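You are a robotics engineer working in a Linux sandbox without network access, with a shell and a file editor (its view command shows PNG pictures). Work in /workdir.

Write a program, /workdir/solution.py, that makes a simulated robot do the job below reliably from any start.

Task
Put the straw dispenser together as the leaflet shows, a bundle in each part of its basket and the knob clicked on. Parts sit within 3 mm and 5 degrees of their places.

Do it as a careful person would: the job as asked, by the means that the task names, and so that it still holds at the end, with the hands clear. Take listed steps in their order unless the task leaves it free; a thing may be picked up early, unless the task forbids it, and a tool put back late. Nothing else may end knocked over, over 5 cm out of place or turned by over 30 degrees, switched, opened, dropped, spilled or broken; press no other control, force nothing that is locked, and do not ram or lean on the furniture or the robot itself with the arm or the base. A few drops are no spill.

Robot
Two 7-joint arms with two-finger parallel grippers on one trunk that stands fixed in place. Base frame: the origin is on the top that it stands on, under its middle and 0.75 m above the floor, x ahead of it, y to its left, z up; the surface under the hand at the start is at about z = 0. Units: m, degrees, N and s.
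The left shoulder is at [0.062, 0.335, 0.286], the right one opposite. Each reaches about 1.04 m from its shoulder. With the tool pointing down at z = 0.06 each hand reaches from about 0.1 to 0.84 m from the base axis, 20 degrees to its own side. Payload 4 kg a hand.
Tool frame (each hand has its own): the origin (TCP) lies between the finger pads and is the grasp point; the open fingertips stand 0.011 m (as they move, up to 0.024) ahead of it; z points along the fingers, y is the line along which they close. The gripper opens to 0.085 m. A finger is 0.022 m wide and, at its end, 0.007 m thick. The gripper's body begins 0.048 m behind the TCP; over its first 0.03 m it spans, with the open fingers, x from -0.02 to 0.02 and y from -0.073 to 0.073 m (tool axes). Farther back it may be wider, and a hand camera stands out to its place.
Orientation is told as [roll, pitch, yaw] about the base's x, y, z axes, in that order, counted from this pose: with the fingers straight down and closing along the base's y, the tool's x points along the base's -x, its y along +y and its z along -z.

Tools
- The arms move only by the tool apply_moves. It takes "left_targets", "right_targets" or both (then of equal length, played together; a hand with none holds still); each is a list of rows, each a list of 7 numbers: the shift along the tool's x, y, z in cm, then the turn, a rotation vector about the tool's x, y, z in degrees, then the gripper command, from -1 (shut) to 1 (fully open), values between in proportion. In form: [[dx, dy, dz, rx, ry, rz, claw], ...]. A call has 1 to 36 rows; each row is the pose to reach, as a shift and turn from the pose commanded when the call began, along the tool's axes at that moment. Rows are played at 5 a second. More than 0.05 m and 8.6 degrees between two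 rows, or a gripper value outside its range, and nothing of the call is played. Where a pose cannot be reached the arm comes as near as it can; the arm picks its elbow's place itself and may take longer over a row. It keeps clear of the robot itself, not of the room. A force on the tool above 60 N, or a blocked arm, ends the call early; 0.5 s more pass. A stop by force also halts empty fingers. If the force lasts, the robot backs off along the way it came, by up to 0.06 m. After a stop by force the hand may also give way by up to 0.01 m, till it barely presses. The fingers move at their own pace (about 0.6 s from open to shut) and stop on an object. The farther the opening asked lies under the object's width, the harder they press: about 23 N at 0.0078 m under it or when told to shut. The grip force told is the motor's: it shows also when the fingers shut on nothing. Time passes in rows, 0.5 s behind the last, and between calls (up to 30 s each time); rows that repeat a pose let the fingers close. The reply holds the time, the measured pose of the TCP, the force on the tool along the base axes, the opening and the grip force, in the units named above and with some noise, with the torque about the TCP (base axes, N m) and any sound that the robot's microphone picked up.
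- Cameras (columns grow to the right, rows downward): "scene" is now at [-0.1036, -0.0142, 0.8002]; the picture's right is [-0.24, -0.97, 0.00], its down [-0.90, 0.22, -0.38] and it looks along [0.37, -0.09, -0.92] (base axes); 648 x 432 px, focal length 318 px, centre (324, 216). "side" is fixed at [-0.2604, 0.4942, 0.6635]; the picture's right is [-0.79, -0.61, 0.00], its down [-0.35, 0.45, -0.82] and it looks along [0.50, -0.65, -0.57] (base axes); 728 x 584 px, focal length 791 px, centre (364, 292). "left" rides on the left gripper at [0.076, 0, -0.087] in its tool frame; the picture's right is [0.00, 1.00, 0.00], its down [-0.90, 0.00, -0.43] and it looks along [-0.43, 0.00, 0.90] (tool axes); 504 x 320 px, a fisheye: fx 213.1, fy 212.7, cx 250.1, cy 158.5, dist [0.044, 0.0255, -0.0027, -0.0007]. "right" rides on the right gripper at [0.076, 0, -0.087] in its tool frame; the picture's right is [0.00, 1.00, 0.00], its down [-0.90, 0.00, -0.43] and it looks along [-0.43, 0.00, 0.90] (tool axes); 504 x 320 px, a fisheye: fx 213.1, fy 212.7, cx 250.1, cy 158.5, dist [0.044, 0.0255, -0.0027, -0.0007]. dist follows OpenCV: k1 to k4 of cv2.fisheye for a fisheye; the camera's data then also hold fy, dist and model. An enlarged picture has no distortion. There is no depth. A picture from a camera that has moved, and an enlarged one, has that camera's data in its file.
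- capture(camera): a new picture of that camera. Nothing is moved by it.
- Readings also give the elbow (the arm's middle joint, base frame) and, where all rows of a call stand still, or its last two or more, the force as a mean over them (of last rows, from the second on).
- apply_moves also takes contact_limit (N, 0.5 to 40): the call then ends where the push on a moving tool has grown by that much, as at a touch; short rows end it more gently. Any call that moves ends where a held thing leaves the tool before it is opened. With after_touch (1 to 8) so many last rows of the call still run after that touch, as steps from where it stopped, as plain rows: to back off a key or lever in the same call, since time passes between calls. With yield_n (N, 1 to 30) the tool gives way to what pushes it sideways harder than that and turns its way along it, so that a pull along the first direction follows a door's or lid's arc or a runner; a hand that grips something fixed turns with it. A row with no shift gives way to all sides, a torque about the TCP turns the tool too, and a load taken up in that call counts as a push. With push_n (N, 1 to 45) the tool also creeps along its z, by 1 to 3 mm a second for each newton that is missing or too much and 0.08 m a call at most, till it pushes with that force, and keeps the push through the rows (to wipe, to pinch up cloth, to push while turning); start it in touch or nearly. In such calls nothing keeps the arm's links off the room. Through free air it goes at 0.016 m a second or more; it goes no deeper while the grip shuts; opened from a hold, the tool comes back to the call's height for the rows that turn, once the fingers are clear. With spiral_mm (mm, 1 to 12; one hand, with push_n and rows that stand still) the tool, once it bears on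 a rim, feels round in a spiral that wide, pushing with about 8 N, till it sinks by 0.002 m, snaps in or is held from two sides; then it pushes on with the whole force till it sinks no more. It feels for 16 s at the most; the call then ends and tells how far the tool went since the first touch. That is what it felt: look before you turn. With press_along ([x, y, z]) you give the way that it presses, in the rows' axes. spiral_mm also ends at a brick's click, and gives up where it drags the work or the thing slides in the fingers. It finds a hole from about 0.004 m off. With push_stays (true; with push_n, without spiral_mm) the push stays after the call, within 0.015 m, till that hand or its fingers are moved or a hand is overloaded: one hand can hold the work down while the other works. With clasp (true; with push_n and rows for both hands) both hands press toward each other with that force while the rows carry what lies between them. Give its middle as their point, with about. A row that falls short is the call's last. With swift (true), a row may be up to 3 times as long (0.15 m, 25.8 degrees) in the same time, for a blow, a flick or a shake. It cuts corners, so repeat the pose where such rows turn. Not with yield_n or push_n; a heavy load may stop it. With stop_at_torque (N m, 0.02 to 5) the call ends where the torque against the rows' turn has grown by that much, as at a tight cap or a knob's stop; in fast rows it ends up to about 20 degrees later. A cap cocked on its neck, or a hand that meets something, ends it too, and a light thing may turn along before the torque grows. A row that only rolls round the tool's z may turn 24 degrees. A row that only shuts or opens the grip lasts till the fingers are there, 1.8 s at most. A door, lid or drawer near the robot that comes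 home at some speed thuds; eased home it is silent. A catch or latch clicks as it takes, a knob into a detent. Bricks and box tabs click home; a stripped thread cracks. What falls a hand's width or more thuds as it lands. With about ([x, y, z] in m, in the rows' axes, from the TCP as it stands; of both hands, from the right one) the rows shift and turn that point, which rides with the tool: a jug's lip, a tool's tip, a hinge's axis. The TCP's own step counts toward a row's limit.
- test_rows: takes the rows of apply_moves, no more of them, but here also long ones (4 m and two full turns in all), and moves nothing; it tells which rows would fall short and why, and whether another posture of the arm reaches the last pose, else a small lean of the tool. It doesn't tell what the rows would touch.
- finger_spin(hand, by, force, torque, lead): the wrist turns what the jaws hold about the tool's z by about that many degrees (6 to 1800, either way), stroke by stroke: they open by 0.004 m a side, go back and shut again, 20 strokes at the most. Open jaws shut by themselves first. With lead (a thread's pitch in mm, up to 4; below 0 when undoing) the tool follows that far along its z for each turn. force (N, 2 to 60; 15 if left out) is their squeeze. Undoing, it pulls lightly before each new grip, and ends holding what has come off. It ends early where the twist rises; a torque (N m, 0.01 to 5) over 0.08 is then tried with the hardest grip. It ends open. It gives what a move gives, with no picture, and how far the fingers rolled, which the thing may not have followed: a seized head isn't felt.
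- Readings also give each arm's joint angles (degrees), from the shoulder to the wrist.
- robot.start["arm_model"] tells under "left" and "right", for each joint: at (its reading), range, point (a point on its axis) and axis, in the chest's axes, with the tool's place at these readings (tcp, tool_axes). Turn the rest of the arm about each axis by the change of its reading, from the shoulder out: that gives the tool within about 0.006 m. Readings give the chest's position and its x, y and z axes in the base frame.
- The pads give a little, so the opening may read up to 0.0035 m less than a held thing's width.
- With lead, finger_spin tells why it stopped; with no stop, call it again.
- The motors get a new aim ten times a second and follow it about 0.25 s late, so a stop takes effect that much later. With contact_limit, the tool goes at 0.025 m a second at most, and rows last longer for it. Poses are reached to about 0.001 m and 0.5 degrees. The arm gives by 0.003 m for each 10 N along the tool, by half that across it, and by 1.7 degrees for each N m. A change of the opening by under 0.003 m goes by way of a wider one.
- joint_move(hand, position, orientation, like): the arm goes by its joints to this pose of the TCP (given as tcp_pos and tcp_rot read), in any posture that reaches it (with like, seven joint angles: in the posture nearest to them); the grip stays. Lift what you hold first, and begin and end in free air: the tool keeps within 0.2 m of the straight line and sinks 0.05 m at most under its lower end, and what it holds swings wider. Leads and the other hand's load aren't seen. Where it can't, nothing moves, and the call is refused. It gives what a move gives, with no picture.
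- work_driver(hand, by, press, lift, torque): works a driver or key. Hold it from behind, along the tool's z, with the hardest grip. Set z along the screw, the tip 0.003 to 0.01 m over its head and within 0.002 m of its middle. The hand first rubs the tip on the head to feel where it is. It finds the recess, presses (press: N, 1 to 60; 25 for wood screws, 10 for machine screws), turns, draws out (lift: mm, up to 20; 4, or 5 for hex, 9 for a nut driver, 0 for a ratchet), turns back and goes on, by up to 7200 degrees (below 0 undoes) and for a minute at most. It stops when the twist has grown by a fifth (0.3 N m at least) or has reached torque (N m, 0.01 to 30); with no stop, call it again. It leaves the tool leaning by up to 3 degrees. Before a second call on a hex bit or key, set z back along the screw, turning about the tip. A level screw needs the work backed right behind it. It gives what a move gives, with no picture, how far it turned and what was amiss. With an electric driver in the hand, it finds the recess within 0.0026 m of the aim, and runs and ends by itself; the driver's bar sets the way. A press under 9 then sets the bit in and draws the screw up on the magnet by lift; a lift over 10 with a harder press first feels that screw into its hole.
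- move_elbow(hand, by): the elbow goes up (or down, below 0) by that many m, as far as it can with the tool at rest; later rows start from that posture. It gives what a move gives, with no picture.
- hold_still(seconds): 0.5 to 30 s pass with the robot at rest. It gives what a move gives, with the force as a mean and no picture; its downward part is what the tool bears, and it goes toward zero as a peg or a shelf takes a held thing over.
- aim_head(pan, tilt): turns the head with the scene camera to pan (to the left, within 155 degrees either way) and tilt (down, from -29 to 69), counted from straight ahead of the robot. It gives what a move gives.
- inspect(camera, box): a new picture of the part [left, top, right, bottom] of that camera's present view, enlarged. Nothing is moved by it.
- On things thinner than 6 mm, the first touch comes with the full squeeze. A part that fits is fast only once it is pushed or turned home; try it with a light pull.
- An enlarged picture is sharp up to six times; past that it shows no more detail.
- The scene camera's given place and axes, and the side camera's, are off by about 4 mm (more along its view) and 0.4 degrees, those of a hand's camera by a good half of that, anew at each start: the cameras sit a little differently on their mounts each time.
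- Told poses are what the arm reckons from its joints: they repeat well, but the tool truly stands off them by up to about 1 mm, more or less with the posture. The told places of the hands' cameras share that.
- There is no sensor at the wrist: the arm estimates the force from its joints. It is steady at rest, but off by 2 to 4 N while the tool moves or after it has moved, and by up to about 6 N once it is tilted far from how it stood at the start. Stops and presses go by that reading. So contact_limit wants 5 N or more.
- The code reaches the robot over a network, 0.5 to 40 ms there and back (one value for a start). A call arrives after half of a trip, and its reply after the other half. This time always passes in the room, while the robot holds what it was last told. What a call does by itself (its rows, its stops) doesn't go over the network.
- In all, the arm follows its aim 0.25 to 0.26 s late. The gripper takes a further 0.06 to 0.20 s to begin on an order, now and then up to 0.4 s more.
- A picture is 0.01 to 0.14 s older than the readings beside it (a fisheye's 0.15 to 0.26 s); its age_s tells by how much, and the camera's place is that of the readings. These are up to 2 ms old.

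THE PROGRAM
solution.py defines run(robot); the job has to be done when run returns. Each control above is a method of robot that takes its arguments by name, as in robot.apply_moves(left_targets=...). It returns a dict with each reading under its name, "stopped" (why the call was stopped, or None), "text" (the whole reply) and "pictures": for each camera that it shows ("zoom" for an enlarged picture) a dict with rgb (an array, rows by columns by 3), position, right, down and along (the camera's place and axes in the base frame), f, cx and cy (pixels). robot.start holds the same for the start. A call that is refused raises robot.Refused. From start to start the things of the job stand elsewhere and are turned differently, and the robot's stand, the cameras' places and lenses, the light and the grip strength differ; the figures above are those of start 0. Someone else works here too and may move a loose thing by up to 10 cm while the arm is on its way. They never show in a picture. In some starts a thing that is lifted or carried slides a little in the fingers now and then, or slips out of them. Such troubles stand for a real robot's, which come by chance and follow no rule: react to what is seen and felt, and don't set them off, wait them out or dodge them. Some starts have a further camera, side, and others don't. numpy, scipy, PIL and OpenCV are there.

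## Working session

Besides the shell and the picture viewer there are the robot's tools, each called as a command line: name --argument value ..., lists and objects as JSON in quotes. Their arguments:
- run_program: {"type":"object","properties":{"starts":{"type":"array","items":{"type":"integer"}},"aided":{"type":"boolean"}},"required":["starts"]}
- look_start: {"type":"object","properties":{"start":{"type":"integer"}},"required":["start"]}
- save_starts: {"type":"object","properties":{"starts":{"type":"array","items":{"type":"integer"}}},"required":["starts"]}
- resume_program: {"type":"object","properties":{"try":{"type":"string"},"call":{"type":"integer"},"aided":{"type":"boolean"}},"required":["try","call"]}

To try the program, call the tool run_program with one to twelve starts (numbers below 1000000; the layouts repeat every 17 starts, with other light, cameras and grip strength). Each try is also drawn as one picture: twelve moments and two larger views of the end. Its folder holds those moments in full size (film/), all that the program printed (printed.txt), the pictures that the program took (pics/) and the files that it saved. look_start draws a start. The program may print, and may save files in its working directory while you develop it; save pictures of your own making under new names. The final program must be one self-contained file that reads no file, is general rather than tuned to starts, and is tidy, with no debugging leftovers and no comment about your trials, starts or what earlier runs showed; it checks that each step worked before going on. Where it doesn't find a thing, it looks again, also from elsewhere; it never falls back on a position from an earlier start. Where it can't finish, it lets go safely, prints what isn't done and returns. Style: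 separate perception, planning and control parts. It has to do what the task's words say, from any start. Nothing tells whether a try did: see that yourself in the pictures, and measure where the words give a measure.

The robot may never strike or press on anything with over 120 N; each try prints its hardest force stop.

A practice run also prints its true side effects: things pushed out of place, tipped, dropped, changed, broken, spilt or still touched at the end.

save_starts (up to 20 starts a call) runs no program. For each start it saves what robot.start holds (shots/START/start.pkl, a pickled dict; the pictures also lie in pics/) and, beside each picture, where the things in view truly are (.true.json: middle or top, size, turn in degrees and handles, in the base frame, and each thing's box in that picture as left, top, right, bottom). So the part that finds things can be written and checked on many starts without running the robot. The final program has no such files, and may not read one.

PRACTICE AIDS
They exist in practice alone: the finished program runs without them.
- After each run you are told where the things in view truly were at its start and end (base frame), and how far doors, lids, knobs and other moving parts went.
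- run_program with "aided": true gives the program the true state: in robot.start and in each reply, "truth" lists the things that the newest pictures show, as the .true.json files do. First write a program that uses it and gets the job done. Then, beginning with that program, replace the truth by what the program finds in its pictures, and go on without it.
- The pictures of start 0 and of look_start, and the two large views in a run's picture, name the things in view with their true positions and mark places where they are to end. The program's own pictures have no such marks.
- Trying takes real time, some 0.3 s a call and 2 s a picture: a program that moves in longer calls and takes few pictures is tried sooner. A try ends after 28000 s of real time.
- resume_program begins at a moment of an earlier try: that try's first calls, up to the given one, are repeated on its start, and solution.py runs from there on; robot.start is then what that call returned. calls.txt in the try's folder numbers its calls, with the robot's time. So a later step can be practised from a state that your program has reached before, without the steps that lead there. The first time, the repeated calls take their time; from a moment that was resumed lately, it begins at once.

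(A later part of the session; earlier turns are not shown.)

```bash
                                     np.column_stack([behind, axes[:, 1], unit(rise)])))
            self.fixtures.append(lambda points: origin[0] + rise[0] + 0.05 - points[..., 0])

    def set_clutter(self, heights):
        levels = np.arange(0, 0.22, CLUTTER_STEP)
        empty = np.pad(levels >= heights[..., None], [(0, 0), (0, 0), (0, 1)])
        empty[..., -1] = True
        self.clutter_gaps = CLUTTER_STEP * (ndimage.distance_transform_edt(empty) - 0.5) if heights.any() else np.ones(empty.shape)

    def clutter(self, points):
        cells = (points - [WORK_AREA[0][0], WORK_AREA[1][0], 0]) / CLUTTER_STEP
        return ndimage.map_coordinates(self.clutter_gaps, np.moveaxis(cells, -1, 0), order=1, cval=1.0)

    def solids(self, without=None):
        """The foot and the parts whose places are known, as (shape, place)."""
        known = [(part.shape, part.place) for part in self.parts if part is not without and part.place is not None]
        return known if self.foot is None else [(FOOT, self.foot), *known]

    def taken(self, points, margin=3 * MM):
        """Which points lie in or just by a known thing."""
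        return np.any([distance(points) < margin for distance in self.fixtures] +
                      [encloses(shape, place, points, margin) for shape, place in self.solids()], axis=0)

    def ground(self, point):
        """The height of the ground under a point: the counter's or the board's."""
        return BOARD_TOP * any(floor(point * [1, 1, 0]) < 0 for floor in self.floors[1:])

    def cost(self, points, without=None, comfort=0.02):
        """Grows as the points near things and is infinite where they touch one. Clutter, whose shape is
        only roughly known, never forbids; the ground, which is known best, may be neared the most."""
        gaps = [4 * floor(points).min() for floor in self.floors] + [fixture(points).min() for fixture in self.fixtures]
        gaps += [shape.distance(place, points).min() for shape, place in self.solids(without)]
        if min(gaps) < 0.5 * MM:
            return np.inf
        gaps = np.array([*gaps, max(self.clutter(points).min(), 0.0)])
        return float(np.sum(np.maximum(1 - gaps / comfort, 0) ** 2))

    def open_spots(self, without):
        """Places on level ground with room round them, as (cost, point), the nearer the foot the cheaper."""
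        ring = np.array([radius * heading(azimuth) for radius in (0.02, 0.045) for azimuth in range(0, 360, 30)])
        spots = []
        for spot in grid(np.arange(0.12, 0.42, 0.03), np.arange(-0.3, 0.34, 0.03), [0.0]):
            levels = {self.ground(point) for point in spot + ring}
            if len(levels) == 1:
                spot = spot + levels.pop() * UP
                around = np.concatenate([spot + ring + level * UP for level in (0.01, 0.04, 0.09)])
                spots.append((self.cost(around, without, comfort=0.03) + 0.5 * apart(spot, self.foot.base), spot))
        return sorted((entry for entry in spots if np.isfinite(entry[0])), key=lambda entry: entry[0])


# ---- Grasps, deliveries, viewpoints and routes ----------------------------------------------------------------

Plan = namedtuple('Plan', 'hand grasp delivery direct')     # direct: into the dispenser, not by a rest on the counter


class Planner:
    def __init__(self, room):
        self.room = room
        self.reach = {hand: Reach(hand) for hand in HANDS}

    def plans(self, part, seats, hand_out, shunned):
        """Ways to take a part up and deliver it, the best first."""
        across = np.cross(UP, part.place.axis)
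        y = unit(across) if np.linalg.norm(across) > 0.02 else np.array([0.0, 1.0, 0.0])
        frame = np.column_stack([np.cross(y, part.place.axis), y, part.place.axis])
        grips = list(self.grips(part))
        spots = lru_cache(maxsize=None)(lambda: self.rests(part, seats))
        options = []
        for (i, (cost, slant, grip)), spin in product(enumerate(grips), range(0, 360, 15)):
            axes = frame @ turn(spin * UP)
            grasp = Pose(part.place.base + axes @ grip.point, axes @ grip.axes)
            tilt = angle_between(grasp.axes[:, 2], -UP)
            if tilt < 66:
                cost_here = cost + 0.15 * (tilt / 45) ** 2 + (abs(grasp.axes[2, 1]) if slant else 0)
                for hand, direct in product(HANDS, (True, False) if slant == 0 or part.shape is BUNDLE else (False,)):
                    tried = sum(other.hand == hand and turn_between(other.grasp, grasp) < 25 for other in shunned)
                    options.append((cost_here + 0.1 * (hand != hand_out) + 0.7 * (not direct) + 0.4 * tried, (hand, i, grasp, direct)))

        @lru_cache(maxsize=None)
        def delivery(hand, i, direct):
            held = in_tool(grips[i][2], upright([0, 0, 0]))
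            ways = self.insertions(hand, part, held, seats) if direct else self.set_downs(hand, part, held, spots())
            return next(ways, (np.inf, None))

        def further_cost(option):
            hand, i, grasp, direct = option
            cost = self.reach[hand].strain(grasp) + self.reach[hand].strain(backed_off(grasp))
            cost += self.grasp_cost(part, grasp) if np.isfinite(cost) else 0
            return cost + delivery(hand, i, direct)[0] if np.isfinite(cost) else cost

        for _, (hand, i, grasp, direct) in cheapest_first(options, further_cost):
            yield Plan(hand, grasp, delivery(hand, i, direct)[1], direct)

    @staticmethod
    def grips(part):
        """Tool poses on a part that stands at the origin, as (cost, slant from its axis, pose)."""
        ahead = tips_ahead(part.width)
        yield 0.0, 0, Pose((part.tips + ahead) * UP, FINGERS_DOWN)
        depths = (0.014, 0.007, 0.002) if part.shape is JAR else (0.007, 0.004, 0.001, -0.002)
        for slant, side, (rank, height), depth in product((15, 30, 45, 60, 75, 90, 120, 135), (1, -1), enumerate(part.crosswise), depths):
            axes = turn([0, side * slant, 0]) @ FINGERS_DOWN
            grip = Pose(height * UP + (depth - ahead) * axes[:, 2], axes)
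            if part.shape.distance(upright([0, 0, 0]), swept(hand_skin(part.width, False), [grip])).min() > 4 * MM:
                yield 0.1 + 0.15 * (min(slant, 60) / 45) ** 2 + 0.05 * rank + 15 * (depths[0] - depth), slant, grip

    def grasp_cost(self, part, grasp):
        way_in = swept(hand_skin(part.opening), [backed_off(grasp, share * APPROACH) for share in (0, 0.33, 0.67, 1)])
        lifted = part.shape.skin(part.place, 0.01) - APPROACH * grasp.axes[:, 2]
        return self.room.cost(np.concatenate([way_in, swept(hand_skin(part.width), [grasp]), lifted]), without=part)

    def insertions(self, hand, part, held, seats, now=None):
        """Tool poses that put a held part on one of the seats, as (cost, pose), the best first."""
        options = []
        for seat, spin in product(seats, range(0, 360, 15)):
            axes = turn(spin * UP) @ swing(FINGERS_DOWN @ held.axis, UP) @ FINGERS_DOWN
            cost = 0.0
            if part.shape is BUNDLE:
                radial = axes[:, 1] @ unit((seat - self.room.foot.base) * [1, 1, 0])
                cost = np.inf if abs(radial) > 0.3 else abs(radial)
            pose = self.release_pose(part, held, seat, axes)
            cost += self.reach[hand].strain(pose) + self.reach[hand].strain(self.hover_pose(part, held, pose))
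            options.append((cost + self.wrist_turn(hand, now, pose), pose))
        return cheapest_first(options, lambda pose: 0.3 * self.room.cost(swept(hand_skin(part.opening), [pose, backed_off(pose, 0.03)]), part))

    def release_pose(self, part, held, seat, axes):
        """Where the hand lets go: with the part on its seat or, for a bundle, with the fingers just over the jar."""
        point = seat - axes @ held.base
        if part.shape is BUNDLE:
            point[2] = self.room.foot.base[2] + JAR_TOP + 2.5 * MM - (hand_skin(part.width) @ axes[2]).min()
        return Pose(point, axes)

    def hover_pose(self, part, held, pose, above=HOVER):
        return shifted(pose, (self.room.foot.base[2] + part.mouth + above - in_room(pose, held).base[2]) * UP)

    def wrist_turn(self, hand, now, pose):
        return 0.0 if now is None else abs(self.reach[hand].twist(pose) - self.reach[hand].twist(now)) / 1500

    def rests(self, part, seats):
        """Open spots from which a hand that reaches the dispenser can take the part along its axis."""
        height = part.tips + tips_ahead(part.width)
        held = in_tool(Pose(height * UP, FINGERS_DOWN), upright([0, 0, 0]))
        able = [self.reach[hand] for hand in HANDS if next(self.insertions(hand, part, held, seats), None)]
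        spots = [(cost + min((reach.strain(reach.pose(spot + height * UP, -UP, 0)) for reach in able), default=0), spot)
                 for cost, spot in self.room.open_spots(part)]
        return sorted(spots, key=lambda entry: entry[0])[:20]

    def set_downs(self, hand, part, held, spots, now=None):
        """Tool poses that put a held part down on one of the spots, upright if that can be done."""
        options = []
        slant = angle_between(held.axis, -UP)
        for lean in (lean for lean in part.leans if lean == 0 or 0 <= slant - lean):
            top = turn(lean * unit(np.cross(held.axis, -UP))) @ held.axis
            for (cost, spot), spin in product(spots if slant - lean < 66 else (), range(0, 360, 30)):
                axes = turn(spin * UP) @ swing(FINGERS_DOWN @ top, UP) @ FINGERS_DOWN
                middle = spot + part.shape.resting(axes @ held.axis, 0) * UP
                options.append((cost + lean / 60, Pose(middle - axes @ part.shape.middle(held), axes)))

        def further_cost(pose):
            cost = self.reach[hand].strain(pose) + self.reach[hand].strain(backed_off(pose)) + self.wrist_turn(hand, now, pose)
            if np.isfinite(cost):
                points = [swept(hand_skin(part.width), [pose]), swept(hand_skin(part.opening), [pose, backed_off(pose)])]
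                cost += self.room.cost(np.concatenate(points), part)
            return cost

        return cheapest_first(options, further_cost)

    def viewpoint(self, hand, now, target, slopes, skin, without=None):
        """A pose from which the hand's camera sees the target, from above or from one of the slopes aside."""
        options = []
        for slope, spin, height in product(slopes, range(0, 360, 20), np.arange(CRUISE, 0.37, 0.025)):
            axes = turn(spin * UP) @ FINGERS_DOWN
            rise = height - CAMERA_ON_TOOL[2] - target[2]
            right, down, depth = CAMERA_AXES_ON_TOOL @ (-(slope + UP) @ axes)
            if rise > 0.14 and abs(right) < 0.65 * depth and -0.53 * depth < down < 0.05 * depth:
                pose = Pose(target + rise * (slope + UP) - axes @ CAMERA_ON_TOOL, axes)
                options.append((2 * height + 0.5 * apart(pose.point, now.point), pose))

        def further_cost(pose):
            cost = self.reach[hand].strain(pose) + 2 * self.wrist_turn(hand, now, pose)
            return cost + self.room.cost(swept(skin, [pose]), without, comfort=0.03) if np.isfinite(cost) else cost

        return cheapest_first(options, further_cost)

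    def route(self, hand, start, twist, goal, skin, without=None, lowest=CRUISE):
        """Rows from one pose to another: up, across at the lowest free height, and down."""
        reach = self.reach[hand]
        floor = max(min(start.point[2], goal.point[2]), lowest)
        sides = [None, *(np.array([x, (start.point[1] + goal.point[1]) / 2, 0]) for x in (0.2, 0.36, 0.5))]
        options = [(2 * (height - floor) + 0.1 * (side is not None), (height, side))
                   for height, side in product(np.arange(floor, 0.46, 0.025), sides)]
        routes = {}

        def further_cost(option):
            height, side = option
            ends = [shifted(pose, max(height - pose.point[2], 0) * UP) for pose in (start, goal)]
            via = None if side is None else side + max(end.point[2] for end in ends) * UP
            across = reach.glide(ends[0], twist + (reach.twist(ends[0]) - twist + 180) % 360 - 180, ends[1], via)
            if across is None or any(np.isinf(reach.strain(pose, 200)) for pose in across):
                return np.inf
            routes[id(option)] = straight(start, ends[0], 0.025) + across + straight(ends[1], goal, 0.025)
            return self.room.cost(swept(skin, [ends[0], *across]), without, comfort=0.03)

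        return next((routes[id(option)] for _, option in cheapest_first(options, further_cost)), None)
E
cat > src/50_control.py <<'E'


# =====================================================================================================
# CONTROL
# =====================================================================================================

PARKING = {'left': (0.27, 0.5, 0.4), 'right': (0.25, -0.58, 0.4)}


class Mishap(Exception):
    """A step did not go as planned."""


class Arm:
    def __init__(self, robot, hand):
        self.robot, self.hand, self.reach = robot, hand, Reach(hand)
        self.opening = 0.085    # as it was last asked for
        self.part = None        # what the fingers hold
        self.held = None        # and its place in the tool frame
        self.parked = False
        self.read(robot.start)

    def read(self, reply):
        axes = Rotation.from_euler('xyz', reply[f'{self.hand}_tcp_rot'], degrees=True).as_matrix() @ FINGERS_DOWN
        self.pose = Pose(np.array(reply[f'{self.hand}_tcp_pos'], float), axes)
        self.width = reply[f'{self.hand}_gripper_width']
        self.twist = reply[f'{self.hand}_joint angles'][6]
        self.said = reply.get('text', '')

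    def skin(self):
        """Points on the hand and on what it holds, in the tool frame."""
        if self.part is None:
            return hand_skin(self.opening)
        return np.concatenate([hand_skin(self.part.width), self.part.shape.skin(self.held, 0.008)])

    def rows(self, poses):
        point, axes = self.pose
        return [[*map(float, 100 * (pose.point - point) @ axes),
                 *map(float, Rotation.from_matrix(axes.T @ pose.axes).as_rotvec(degrees=True)),
                 2 * self.opening / 0.085 - 1] for pose in poses]

    def call(self, method, **arguments):
        try:
            reply = method(**arguments)
        except self.robot.Refused as refusal:
            raise Mishap(f'the robot refused a move ({refusal})') from None
        self.read(reply)
        if self.part is not None and self.width < self.part.width - 0.004:
            name, self.part.place, self.part = self.part.name, None, None
            raise Mishap(f'the {name} slipped out of the fingers')
        return reply

    def follow(self, poses, **guard):
        """Plays the poses. With a guard, returns whether it ended the move; other stops are mishaps."""
        self.parked = False
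        for first in range(0, len(poses), 20):
            chunk = poses[first:first + 20]
            reply = self.call(self.robot.apply_moves, **{f'{self.hand}_targets': self.rows(chunk)}, **guard)
            if reply['stopped'] and guard:
                return True
            if reply['stopped'] or np.linalg.norm(self.pose.point - chunk[-1].point) > 0.006 or turn_between(self.pose, chunk[-1]) > 3:
                raise Mishap(f'the {self.hand} arm did not get where it should ({reply["stopped"] or "out of reach"})')
        return False

    def move(self, goal, step=0.02):
        self.follow(straight(self.pose, goal, step) + [goal])

    def move_exactly(self, goal):
        for _ in range(3):
            self.move(goal, 0.008)
            if np.linalg.norm(self.pose.point - goal.point) < 0.35 * MM:
                break

    def feel(self, goal, force, step=2 * MM):
        """Moves slowly toward a pose and returns whether it touched something on the way."""
        return self.follow(straight(self.pose, goal, step), contact_limit=force)

    def open(self, opening):
        self.part, self.opening = None, opening
        self.follow([self.pose] * 2)

    def grip(self, part):
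        self.opening = 0.0
        self.follow([self.pose] * 3)
        if abs(self.width - part.width) > 0.0035:
            raise Mishap(f'the fingers did not close on the {part.name}')
        self.part, self.held = part, in_tool(self.pose, part.place)

    def can_reach(self, poses):
        """Asks the robot, which also knows its own body, whether the arm can go through these poses."""
        way, now, twist = [], self.pose, self.twist
        for pose in poses:
            twist += (self.reach.twist(now) - twist + 180) % 360 - 180
            way += (self.reach.glide(now, twist, pose) or [pose])[::-7][::-1]
            now, twist = pose, self.reach.twist(pose)
        try:
            return 'would fall short' not in self.robot.test_rows(**{f'{self.hand}_targets': self.rows(way[-36:])})['text']
        except self.robot.Refused:
            return True

    def park(self):
        """Takes the arm aside, clear of the other one and of the pictures, into its usual posture."""
        if not self.parked:
            if self.pose.point[2] < 0.33:
                self.move(shifted(self.pose, (0.335 - self.pose.point[2]) * UP))
            pose = self.reach.pose(np.array(PARKING[self.hand]), -UP, float(np.clip(self.twist, -90, 90)))
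            self.call(self.robot.joint_move, hand=self.hand, position=pose.point.tolist(), like=[float(q) for q in self.reach.joints(pose)],
                      orientation=Rotation.from_matrix(pose.axes @ FINGERS_DOWN).as_euler('xyz', degrees=True).tolist())
            self.parked = True


class Cameras:
    def __init__(self, robot):
        self.robot = robot
        self.lenses = robot.start['pictures']
        self.mounts = {camera: np.zeros(6) for camera in ('scene', *HANDS)}

    def enlarge(self, camera, low, high):
        size = self.lenses[camera]['rgb'].shape[1::-1]
        corners = np.clip([*np.floor(low), *np.ceil(high)], 0, size * 2)
        return self.robot.inspect(camera=camera, box=[int(c) for c in corners])['pictures']['zoom']

    def overview(self):
        """The work area as the head sees it, pieced together from four enlargements."""
        whole = View('scene', self.robot.capture(camera='scene')['pictures']['scene'])
        pixels = whole.pixels(np.concatenate([grid(*WORK_AREA, [0.0]), [[WORK_AREA[0][1], 0, 0.16]]]))
        middle, half = (pixels.min(axis=0) + pixels.max(axis=0)) / 2, np.ptp(pixels, axis=0) / 2
        tile = max(half[0] / 3, half[1] / 2) * np.array([3, 2]) + [6, 4]
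        lows = [middle - [3, 2] - corner * (tile - [6, 4]) for corner in grid([0, 1], [0, 1])]
        return View('scene', stitch([self.enlarge('scene', low, low + tile) for low in lows]), self.mounts['scene'])

    def wide(self, hand):
        """What a hand's camera sees above the fingers."""
        lens = self.lenses[hand]
        low, high = np.array([[-0.65, -0.75], [0.65, 0.26]]) * lens['f'] + [lens['cx'], lens['cy']]
        return View(hand, self.enlarge(hand, low, high), self.mounts[hand])

    def close_up(self, arm, shape, place, margin=0.012):
        lens = self.lenses[arm.hand]
        local = ((shape.skin(place, 0.01) - arm.pose.point) @ arm.pose.axes - CAMERA_ON_TOOL) @ CAMERA_AXES_ON_TOOL.T
        matrix = np.array([[lens['f'], 0, lens['cx']], [0, lens['f'], lens['cy']], [0, 0, 1]], float)
        pixels = cv2.fisheye.projectPoints(local[None], np.zeros(3), np.zeros(3), matrix, np.array(lens['dist'], float))[0][0]
        half = max(np.ptp(pixels, axis=0).max() / 2 + margin * lens['f'] / local[:, 2].mean(), 36)
        middle = (pixels.min(axis=0) + pixels.max(axis=0)) / 2
        return View(arm.hand, self.enlarge(arm.hand, middle - half, middle + half), self.mounts[arm.hand])
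E
cat > src/60_job.py <<'E'


# =====================================================================================================
# THE JOB
# =====================================================================================================

ATTEMPTS = 7
STATIONS = ({'left': (0.27, 0.17), 'right': (0.27, -0.08)}, {'left': (0.2, -0.12), 'right': (0.2, 0.14)},
            {'left': (0.36, 0.3), 'right': (0.36, -0.28)})
ABOVE = [np.zeros(3)]
ASIDE = [0.4 * heading(azimuth) for azimuth in range(0, 360, 45)]
AIMS = [np.zeros(3), *(0.8 * MM * heading(a) for a in (0, 180, 90, 270)), *(1.6 * MM * heading(a) for a in (45, 225, 135, 315))]
RECOGNISED = 0.3    # the least likeness at which a close view is believed


class Job:
    def __init__(self, robot):
        self.robot = robot
        self.parts = parts_in_order()
        self.room = Room(self.parts)
        self.planner = Planner(self.room)
        self.cameras = Cameras(robot)
        self.arms = {hand: Arm(robot, hand) for hand in HANDS}
        self.surveys = 0
        self.surveyed = False   # whether the last survey can still be trusted
        self.fruitless = 0      # surveys in a row that did not lead to the part
        self.mirages = []       # (shape, point) where a survey showed a part and a close look did not
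        self.dividers = None

    def run(self):
        for part in self.parts:
            if not self.complete(part):
                print('Not done: ' + ', '.join(other.name for other in self.parts if not other.seated))
                break
        else:
            print('The dispenser is together.')
        for arm in self.arms.values():
            self.withdraw(arm)

    def complete(self, part):
        """One step of the leaflet, taken up afresh after each mishap."""
        shunned, touched = [], False
        for _ in range(ATTEMPTS):
            try:
                if not self.surveyed or part.place is None:
                    self.survey()
                if touched and self.check(part):
                    return True
                self.fetch(part, shunned)
                touched = True
                self.insert(self.arm_out())
                if self.check(part):
                    return True
                print(f'The {part.name} is not in its place yet.')
            except Mishap as mishap:
                print(f'{part.name}: {mishap}.')
                self.surveyed = False
                for arm in self.arms.values():
                    self.withdraw(arm)
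        return False

    # ---- Getting about

    def arm_out(self):
        return next((arm for arm in self.arms.values() if not arm.parked), None)

    def bring_out(self, hand):
        for arm in self.arms.values():
            if arm.hand != hand:
                arm.park()
        return self.arms[hand]

    def travel(self, arm, goal):
        route = self.planner.route(arm.hand, arm.pose, arm.twist, goal, arm.skin(), arm.part, CRUISE if arm.part is None else 0)
        if route is None:
            raise Mishap(f'there is no free way for the {arm.hand} hand')
        arm.follow(route + [goal] * 2)

    def withdraw(self, arm):
        """Puts down what the hand holds and parks it. What fails on the way is passed over."""
        def lower_and_let_go():
            if arm.part is not None:
                arm.feel(shifted(arm.pose, -arm.pose.point[2] * UP), 6, 4 * MM)
                self.let_go(arm)

        def rise():
            if not arm.parked and arm.pose.point[2] < CRUISE:
                arm.open(max(arm.opening, min(arm.width + 0.015, 0.085)))
                arm.move(backed_off(arm.pose))

        for step in (lambda: arm.part is None or self.set_down(arm), lower_and_let_go, rise, arm.park):
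            try:
                step()
            except Mishap as mishap:
                print(f'While withdrawing: {mishap}.')

    # ---- Looking

    def survey(self):
        """Looks the whole counter over with the head and both hands, and finds all that is not yet in place."""
        for arm in self.arms.values():
            arm.park()
        if self.surveys == 0:
            self.robot.aim_head(pan=0, tilt=66)
        self.robot.hold_still(seconds=0.5)
        views = [self.cameras.overview()]
        for hand, arm in self.arms.items():
            twists = np.array([100, 0, -100, -100, 80]) * (1 if arm.twist > 0 else -1)
            for twist, height in zip(twists, (0.33, 0.33, 0.33, 0.21, 0.21)[:3 if self.surveys else 5]):
                station = np.array([*STATIONS[self.fruitless % len(STATIONS)][hand], height])
                self.travel(self.bring_out(hand), arm.reach.pose(station, -UP, twist))
                views.append(self.cameras.wide(hand))
        if self.surveys == 0:
            self.cameras.mounts.update(calibrate(views))
        self.surveys += 1
        self.take_stock(views)
        self.surveyed = True

    def take_stock(self, views):
        def free_for(shape):
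            mirages = [point for other, point in self.mirages if other is shape]
            return lambda points: ~np.any([self.room.taken(points)] + [np.linalg.norm(points - m, axis=-1) < 0.012 for m in mirages], axis=0)

        self.room.furnish(find_board(views), find_leaflet(views))
        self.room.foot = None
        for part in self.parts:
            part.place = None
        feet = search(FOOT, (), views, free_for(FOOT))
        if not feet:
            self.fruitless += 1
            raise Mishap('the foot is not to be seen')
        self.move_dispenser(FOOT.middle(feet[0]))
        for shape in (JAR, BASKET, BUNDLE, LID, KNOB):
            loose = [part for part in self.parts if part.shape is shape and not part.seated]
            if loose:
                for part, place in zip(loose, search(shape, loose[0].tilts, views, free_for(shape), len(loose))):
                    part.place = place
        self.room.set_clutter(clutter_heights(views, partial(self.room.taken, margin=0.012)))

    def move_dispenser(self, point):
        """Notes where the dispenser's axis stands, with the parts that are in it."""
        self.room.foot = upright([point[0], point[1], self.room.ground(point)])
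        for part in self.parts:
            if part.seated:
                part.place = None if part.shape is BUNDLE else upright(self.room.foot.base + part.seat * UP)

    def look(self, arm, shape, place, slopes, margin=0.012):
        """A close view of a place, from above or aside."""
        ways = self.planner.viewpoint(arm.hand, arm.pose, shape.middle(place), slopes, arm.skin(), arm.part)
        pose = next((pose for _, pose in islice(ways, 12) if arm.can_reach([pose])), None)
        if pose is None:
            raise Mishap(f'the {arm.hand} hand finds nowhere to look from')
        self.travel(arm, pose)
        return self.cameras.close_up(arm, shape, place, margin)

    def hand_for(self, point):
        """The arm that best reaches down on a point and, less so, on the dispenser."""
        def cost(arm):
            strains = [arm.reach.strain(arm.reach.pose(np.array([p[0], p[1], z]), -UP, 0))
                       for p, z in ((point, point[2]), (point, 0.25), (self.room.foot.base, 0.15), (self.room.foot.base, 0.3))]
            return np.minimum(strains, [2, 4, 0.5, 0.5]).sum() + 0.1 * arm.parked
        return self.bring_out(min(self.arms.values(), key=cost).hand)

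    def examine(self, part):
        """Finds a loose part's exact place from close by, and returns the views."""
        shape = part.shape
        arm = self.hand_for(shape.middle(part.place))
        views = [self.look(arm, shape, part.place, slopes) for slopes in (ABOVE, ASIDE)]
        place, score = pin_down(shape, part.tilts, views, part.place)
        if score > RECOGNISED and 40 < angle_between(place.axis, UP) < 140 and shape in (JAR, KNOB):
            ends = unit(place.axis * [1, 1, 0])
            views += [self.look(arm, shape, place, [side * slope * ends for slope in (0.55, 0.4)]) for side in (1, -1)]
            place, score = pin_down(shape, part.tilts, views, place)
        if score < RECOGNISED:
            self.mirages.append((shape, shape.middle(part.place)))
            self.fruitless += 1
            raise Mishap('it is not where it was seen')
        part.place = place

    def sight_dispenser(self, arm):
        """Finds the dispenser's axis from straight above, by the topmost part that is in it."""
        seated = [part.shape for part in self.parts if part.seated]
        shape, height = (LID, 0.120) if LID in seated else (JAR_RIM, JAR_TOP - JAR_RIM.height) if seated else (FOOT, 0.0)
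        for _ in range(3):
            guess = upright(self.room.foot.base + height * UP)
            view = self.look(arm, shape, guess, ABOVE)
            place, _ = fit(shape, [view], guess, 3 * MM * np.eye(3)[:2], blur=3 * MM, finest=MM, rounds=8)
            place, score = fit(shape, [view], place, 0.6 * MM * np.eye(3), blur=0.8 * MM, finest=shape.detail)
            if score > RECOGNISED and apart(place.base, guess.base) < 0.006:
                self.move_dispenser(place.base)
                return view
            self.seek_dispenser(arm)
        raise Mishap('the dispenser is not to be seen from close by')

    def seek_dispenser(self, arm):
        """Looks round for a dispenser that has been moved."""
        views = [self.cameras.wide(arm.hand)]
        self.look(arm, FOOT, self.room.foot, ASIDE)
        views += [self.cameras.wide(arm.hand), self.cameras.overview()]
        feet = search(FOOT, (), views, lambda points: np.linalg.norm(points - self.room.foot.base, axis=-1) < 0.16)
        if not feet:
            raise Mishap('the dispenser is not where it was')
        self.move_dispenser(FOOT.middle(feet[0]))

    def compartments(self):
        azimuths = self.dividers + np.array([60, 180, 300])
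        return [self.room.foot.base + BUNDLE_RING * heading(azimuth) for azimuth in azimuths]

    def read_basket(self, view):
        """Finds the dividers in a view from above, and returns the compartments that are still empty."""
        self.dividers, _ = divider_azimuth(view, self.room.foot.base + BASKET_RIM * UP)
        patch = grid(*[np.linspace(-4, 4, 9) * MM] * 2, [0.115])[None]
        return [point for point in self.compartments() if view.sample(np.float32(view.red()), point + patch).mean() < 0.35]

    def see_held(self, arm):
        shape, guess = arm.part.shape, in_room(arm.pose, arm.held)
        place, score = find_held(shape, self.cameras.close_up(arm, shape, guess, 0.02), guess, arm.pose)
        if score > 0.2:
            arm.held = in_tool(arm.pose, place)

    # ---- Handling

    def seats(self, part, empty=None):
        if part.shape is not BUNDLE:
            return [self.room.foot.base + part.seat * UP]
        return [point + part.seat * UP for point in (self.empty if empty is None else empty)]

    def fetch(self, part, shunned):
        """Gets a part into a hand that can put it in, if need be by standing it up on the counter first."""
        for _ in range(4):
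            if part.place is None:
                self.fruitless += 1
                raise Mishap('it is not to be seen')
            self.examine(part)
            self.fruitless = 0
            plan = self.choose(part, shunned)
            shunned.append(plan)
            self.pick(self.arms[plan.hand], part, plan.grasp)
            shunned.pop()
            if plan.direct:
                return
            self.set_down(self.arms[plan.hand])
        raise Mishap('it could not be stood up')

    def choose(self, part, shunned):
        for plan in islice(self.planner.plans(part, self.seats(part), self.arm_out().hand, shunned), 40):
            hover = backed_off(plan.grasp)
            over = [shifted(pose, max(0.22 - pose.point[2], 0) * UP) for pose in (hover, plan.delivery)]
            if self.bring_out(plan.hand).can_reach([over[0], hover, plan.grasp, hover, *over, plan.delivery]):
                return plan
        raise Mishap('no hand can take it where it is')

    def pick(self, arm, part, grasp):
        shape = part.shape
        arm.opening = part.opening
        self.travel(arm, backed_off(grasp))
        across = grasp.axes.T[:2]
        place, score = fit(shape, [self.cameras.close_up(arm, shape, part.place)], part.place, MM * across, blur=1.5 * MM, finest=shape.detail)
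        shift = place.base - part.place.base
        if score < 0.8 * RECOGNISED or np.linalg.norm(shift) > 0.004:
            raise Mishap('it has been moved')
        part.place, grasp = place, shifted(grasp, shift * [1, 1, 0])
        arm.move(backed_off(grasp, 0.9 * APPROACH))
        if arm.feel(grasp, 9, 4 * MM):
            raise Mishap('the fingers met something on the way in')
        arm.move_exactly(grasp)
        arm.grip(part)
        arm.move(backed_off(arm.pose), 0.012)

    def let_go(self, arm, opening=None):
        part = arm.part
        part.place = in_room(arm.pose, arm.held)
        arm.open(opening or part.opening)
        arm.move(backed_off(arm.pose), 0.012)

    def set_down(self, arm):
        part = arm.part
        spots = self.planner.rests(part, self.seats(part))
        ways = self.planner.set_downs(arm.hand, part, arm.held, spots, arm.pose)
        pose = next((pose for _, pose in islice(ways, 20) if arm.can_reach([shifted(pose, 0.1 * UP), pose, backed_off(pose)])), None)
        if pose is None:
            raise Mishap('there is nowhere to put it down')
        self.travel(arm, shifted(pose, 0.035 * UP))
        lower = self.planner.set_downs
        planned = in_room(pose, arm.held)
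        self.see_held(arm)
        axes = swing(pose.axes @ arm.held.axis, planned.axis) @ pose.axes
        pose = Pose(part.shape.middle(planned) - axes @ part.shape.middle(arm.held), axes)
        arm.move(shifted(pose, 0.012 * UP), 0.01)
        arm.feel(shifted(pose, -2 * MM * UP), 5, 1.5 * MM)
        self.let_go(arm)

    def insert(self, arm):
        part = arm.part
        view = self.sight_dispenser(arm)
        if part.shape is BUNDLE:
            self.empty = self.read_basket(view)
        self.see_held(arm)
        seats = self.seats(part)
        ways = self.planner.insertions(arm.hand, part, arm.held, seats, arm.pose)
        hover = partial(self.planner.hover_pose, part)
        pose = next((pose for _, pose in islice(ways, 20) if arm.can_reach([hover(arm.held, pose), pose])), None)
        if pose is None:
            raise Mishap('the hand cannot bring it to its place')
        seat = min(seats, key=lambda point: apart(point, in_room(pose, arm.held).base))
        self.travel(arm, hover(arm.held, pose))
        for aim in AIMS:
            self.see_held(arm)
            pose = self.planner.release_pose(part, arm.held, seat + aim, swing(pose.axes @ arm.held.axis, UP) @ pose.axes)
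            arm.move_exactly(hover(arm.held, pose, 5 * MM))
            if self.push_home(arm, part, pose):
                self.let_go(arm, 0.028 if part.shape is BUNDLE else None)
                return
            arm.move(hover(arm.held, pose), 0.01)
        raise Mishap('it does not go in')

    @staticmethod
    def push_home(arm, part, pose):
        """Lowers the part to its seat by touch. Returns whether it got there and, for the knob, clicked."""
        if part.shape is BUNDLE:
            return not arm.feel(pose, 6, 2.5 * MM) or arm.pose.point[2] < pose.point[2] + 3 * MM
        arm.feel(shifted(pose, -3 * MM * UP), 6)
        return arm.pose.point[2] < pose.point[2] + 2.5 * MM

    def check(self, part):
        """Looks whether a part sits in its place. One that is found there askew can be taken up again."""
        arm = self.hand_for(self.room.foot.base + JAR_TOP * UP)
        shape, seat = part.shape, upright(self.room.foot.base + part.seat * UP)
        if shape is BUNDLE:
            self.empty = self.read_basket(self.sight_dispenser(arm))
            part.seated = 3 - len(self.empty) > sum(other.seated for other in self.parts if other.shape is BUNDLE)
        else:
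            views = [self.look(arm, shape, seat, slopes) for slopes in (ABOVE, ASIDE)]
            place, score = pin_down(shape, (), views, seat)
            part.seated = score > 0.25 and np.linalg.norm(place.base - seat.base) < 3 * MM and angle_between(place.axis, UP) < 4
            if score > RECOGNISED and not part.seated:
                part.place = place
            if shape is BASKET and part.seated:
                self.empty = self.read_basket(views[0])
        self.move_dispenser(self.room.foot.base)
        return part.seated


def run(robot):
    Job(robot).run()
E
sed -i 's/from itertools import product/from itertools import islice, product/' src/00_head.py
cat > dev/debug.py <<'E'


# ---- development hooks (not part of the final file)
import pickle, time, traceback, functools
LOG = open('log.txt', 'w'); DUMP = []; T0 = time.process_time(); STATE = {'truth': {}, 'time': 0, 'calls': 0}
def log(*a):
    LOG.write('%6.1f %4d %5.0f ' % (STATE['time'], STATE['calls'], time.process_time() - T0) + ' '.join(str(x) for x in a) + '\n'); LOG.flush()
_print = print
def print(*a):
    _print(*a); log('PRINT', *a)
mm = lambda v: '[' + ' '.join('%.1f' % (x * 1000) for x in v) + ']'
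NAMES = {FOOT: 'foot', JAR: 'jar', BASKET: 'basket', BUNDLE: 'bundle', LID: 'lid', KNOB: 'knob', JAR_RIM: 'rim', BUNDLE_END: 'end'}
def told(shape, place):
    n = NAMES.get(shape, '?'); m = shape.middle(place); s = '%s %s tilt %.1f' % (n, mm(m), angle_between(place.axis, UP))
    T = [t for t in STATE['truth'] if t['name'].endswith('jar' if n == 'rim' else n)]
    if T:
        t = min(T, key=lambda t: np.linalg.norm(m - t['centre'])); s += ' (err %s tilt %s)' % (mm(m - t['centre']), t['tilt'])
    return s
class Spy:
    def __init__(self, robot): self.__dict__.update(r=robot, start=robot.start, Refused=robot.Refused)
    def __getattr__(self, name):
        f = getattr(self.r, name)
        def call(**k):
            STATE['calls'] += 1
            try: r = f(**k)
            except self.Refused as e: log('REFUSED', name, str(e)[:200]); raise
            STATE['time'] = r.get('time', STATE['time'])
            if r.get('truth'): STATE['truth'] = r['truth']
            ex = [l for l in r['text'].split('\n') if not l.startswith(('left_', 'right_', 'chest', 'head', 'time'))]
            if name == 'test_rows':
                if 'would fall short' in r['text']: log('   test', r['text'][:260].replace('\n', ' '))
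            elif name in ('apply_moves', 'joint_move') and (ex or r['stopped'] or 'contact_limit' in k or name == 'joint_move'):
                h = k.get('hand') or ('left' if 'left_targets' in k else 'right')
                log('   ', name[:5], h[0], mm(r[h + '_tcp_pos']), 'F', r[h + '_contact_force'], 'w %.1f' % (r[h + '_gripper_width'] * 1000), 'q37', r[h + '_joint angles'][2::4], ' '.join(ex)[:200])
            return r
        return call
def raw(v): return dict(camera=v.camera, jpg=cv2.imencode('.png', v.rgb)[1], focal=v.focal, centre=v.centre, origin=v.origin, axes=v.axes)
def hook(owner, name, after):
    f = owner[name] if isinstance(owner, dict) else getattr(owner, name)
    @functools.wraps(f)
    def g(*a, **k):
        r = f(*a, **k); after(r, *a, **k); return r
    if isinstance(owner, dict): owner[name] = g
    else: setattr(owner, name, g)
G = globals()
def keep(tag, shape, views, **k): DUMP.append(dict(tag=tag, shape=NAMES.get(shape), views=[raw(v) for v in views], truth=STATE['truth'], call=STATE['calls'], **{n: tuple(v) if isinstance(v, tuple) else v for n, v in k.items()}))
def _pin(r, shape, tilts, views, place): log('pin', told(shape, r[0]), '%.2f' % r[1], len(views)); keep('pin', shape, views, guess=place, place=r[0], score=r[1])
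def _held(r, shape, view, guess, tool):
    log('held', told(shape, r[0]), '%.2f' % r[1], 'moved', mm((r[0].base - guess.base) @ tool.axes), '%.1f' % angle_between(r[0].axis, guess.axis)); keep('held', shape, [view], guess=guess, tool=tool, place=r[0], score=r[1])
def _stock(r, job, views):
    keep('survey', None, views)
    for s, p in job.room.solids(): log('survey', told(s, p), '%.2f' % likeness(s, views, s.middle(p)[None], p.axis[None], 0.8 * MM)[0])
def _plan(r, job, part, shunned):
    log('plan', part.name, r.hand, 'direct' if r.direct else 'staged', 'tilt %.0f twist %.0f slant %.0f' % (angle_between(r.grasp.axes[:, 2], -UP), job.planner.reach[r.hand].twist(r.grasp), angle_between(r.grasp.axes[:, 2], -part.place.axis)), 'cost %.2f' % job.planner.grasp_cost(part, r.grasp), 'to', mm(r.delivery.point))
_fit = fit; DEPTH = [0]
def fit(shape, views, place, *a, **k):
    import sys
    r = _fit(shape, views, place, *a, **k); who = sys._getframe(1).f_code.co_name
    if who in ('pick', 'sight_dispenser', 'check', 'read_basket') and k.get('finest') != MM:
        log(who, told(shape, r[0]), '%.2f' % r[1], 'moved', mm(r[0].base - place.base)); keep(who, shape, views, guess=place, place=r[0], score=r[1])
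    return r
hook(G, 'pin_down', _pin); hook(G, 'find_held', _held); hook(Job, 'take_stock', _stock); hook(Job, 'choose', _plan)
hook(G, 'divider_azimuth', lambda r, *a: log('dividers %.0f %.2f' % r, [(t['yaw'] + 90) % 120 for t in STATE['truth'] if t['name'].endswith('basket')]))
hook(Job, 'check', lambda r, job, part: log('CHECK', part.name, r))
hook(Arm, 'grip', lambda r, arm, part: log('grip', part.name, '%.1f' % (arm.width * 1000)))
def run(robot):
    try: Job(Spy(robot)).run()
    except Exception: log(traceback.format_exc()); _print(traceback.format_exc()[-700:])
    finally: pickle.dump(DUMP, open('dump.pkl', 'wb')); log('END')
E
cat > build.sh <<'E'
#!/bin/sh
# ./build.sh [debug]: solution.py from src/*.py
cd /workdir; cat src/*.py > solution.py; [ "$1" = debug ] && cat dev/debug.py >> solution.py; python3 -c "import ast;ast.parse(open('solution.py').read())" && wc -l solution.py
E
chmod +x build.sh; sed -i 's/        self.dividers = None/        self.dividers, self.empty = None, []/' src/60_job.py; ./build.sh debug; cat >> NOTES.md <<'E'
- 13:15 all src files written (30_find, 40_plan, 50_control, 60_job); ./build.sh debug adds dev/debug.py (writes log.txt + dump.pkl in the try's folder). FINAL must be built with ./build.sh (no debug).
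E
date
```

```text
1608 solution.py
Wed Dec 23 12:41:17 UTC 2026
```

run_program --starts '[8]' --aided true

```text
start 8: the program ran to its end; ended at 436 s after 198 calls; force stops 0; side effects: none; picture: runs/012_start8/film.png
truly, at the start (base frame, m): dispenser foot middle [0.268, -0.188, 0.011], turned -93.0 degrees; clear straw jar middle [0.267, -0.07, 0.059], turned -155.0 degrees; lift basket middle [0.134, 0.1, 0.076], turned 56.0 degrees; straw bundle middle [0.358, 0.265, 0.059], turned -90.0 degrees; straw bundle middle [0.358, 0.213, 0.059], turned -90.0 degrees; straw bundle middle [0.358, 0.161, 0.059], turned -90.0 degrees; domed lid middle [0.237, 0.266, 0.019], turned 155.0 degrees; lift knob middle [0.184, -0.096, 0.012], turned -133.0 degrees; straw dispenser leaflet middle [0.534, -0.006, 0.133], turned -86.0 degrees; napkin box base middle [0.466, 0.384, 0.007], turned -83.0 degrees; napkin box middle [0.624, 0.378, 0.03], turned -90.0 degrees; salt shaker middle [0.57, -0.3, 0.044], turned -90.0 degrees; straw board middle [0.31, 0.165, 0.02], turned -90.0 degrees; standing paper napkin middle [0.349, -0.34, 0.09], its own corners [[0.348, -0.308, 0.04], [0.353, -0.372, 0.04], [0.355, -0.382, 0.138], [0.342, -0.298, 0.138]], 8% lying open; pepper shaker middle [0.58, -0.37, 0.044], turned -90.0 degrees; full napkin box middle [0.35, -0.34, 0.035], turned -82.0 degrees
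truly, at the end (base frame, m): dispenser foot middle [0.268, -0.188, 0.011], turned -93.0 degrees; clear straw jar middle [0.267, -0.07, 0.059], turned -155.0 degrees; lift basket middle [0.134, 0.1, 0.076], turned 56.0 degrees; straw bundle middle [0.358, 0.265, 0.059], turned -90.0 degrees; straw bundle middle [0.358, 0.213, 0.059], turned -90.0 degrees; straw bundle middle [0.358, 0.161, 0.059], turned -90.0 degrees; domed lid middle [0.237, 0.266, 0.019], turned 155.0 degrees; lift knob middle [0.184, -0.096, 0.012], turned -133.0 degrees; standing paper napkin middle [0.349, -0.34, 0.09], its own corners [[0.348, -0.308, 0.04], [0.353, -0.372, 0.04], [0.355, -0.382, 0.138], [0.342, -0.298, 0.138]], 8% lying open; napkin wrapper middle [0.288, 0.638, 0.019]; open paper napkin middle [0.34, -0.58, 0.001], its own corners [[0.243, -0.468, 0.0], [0.228, -0.677, 0.0], [0.437, -0.692, 0.0], [0.452, -0.483, 0.0]], 100% lying open; spray bottle trigger middle [0.602, -0.695, 0.225], turned to -0.0 degrees (shut 0.0, open 20.0); napkin stack middle [0.285, 0.646, 0.017]; full napkin box middle [0.35, -0.34, 0.035], turned -82.0 degrees
truly, parts that move: spray bottle trigger turns from 0 (shut) to 20 (open) degrees: -0 at the start, -0 to -0 on the way, -0 at the end
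jar: the right arm did not get where it should (out of reach).
jar: the right arm did not get where it should (out of reach).
jar: the right arm did not get where it should (out of reach).
jar: the right arm did not get where it should (out of reach).
jar: the right arm did not get where it should (out of reach).
jar: the right arm did not get where it should (out of reach).
jar: the right arm did not get where it should (out of reach).
Not done: jar, basket, bundle 1, bundle 2, bundle 3, lid, knob
```

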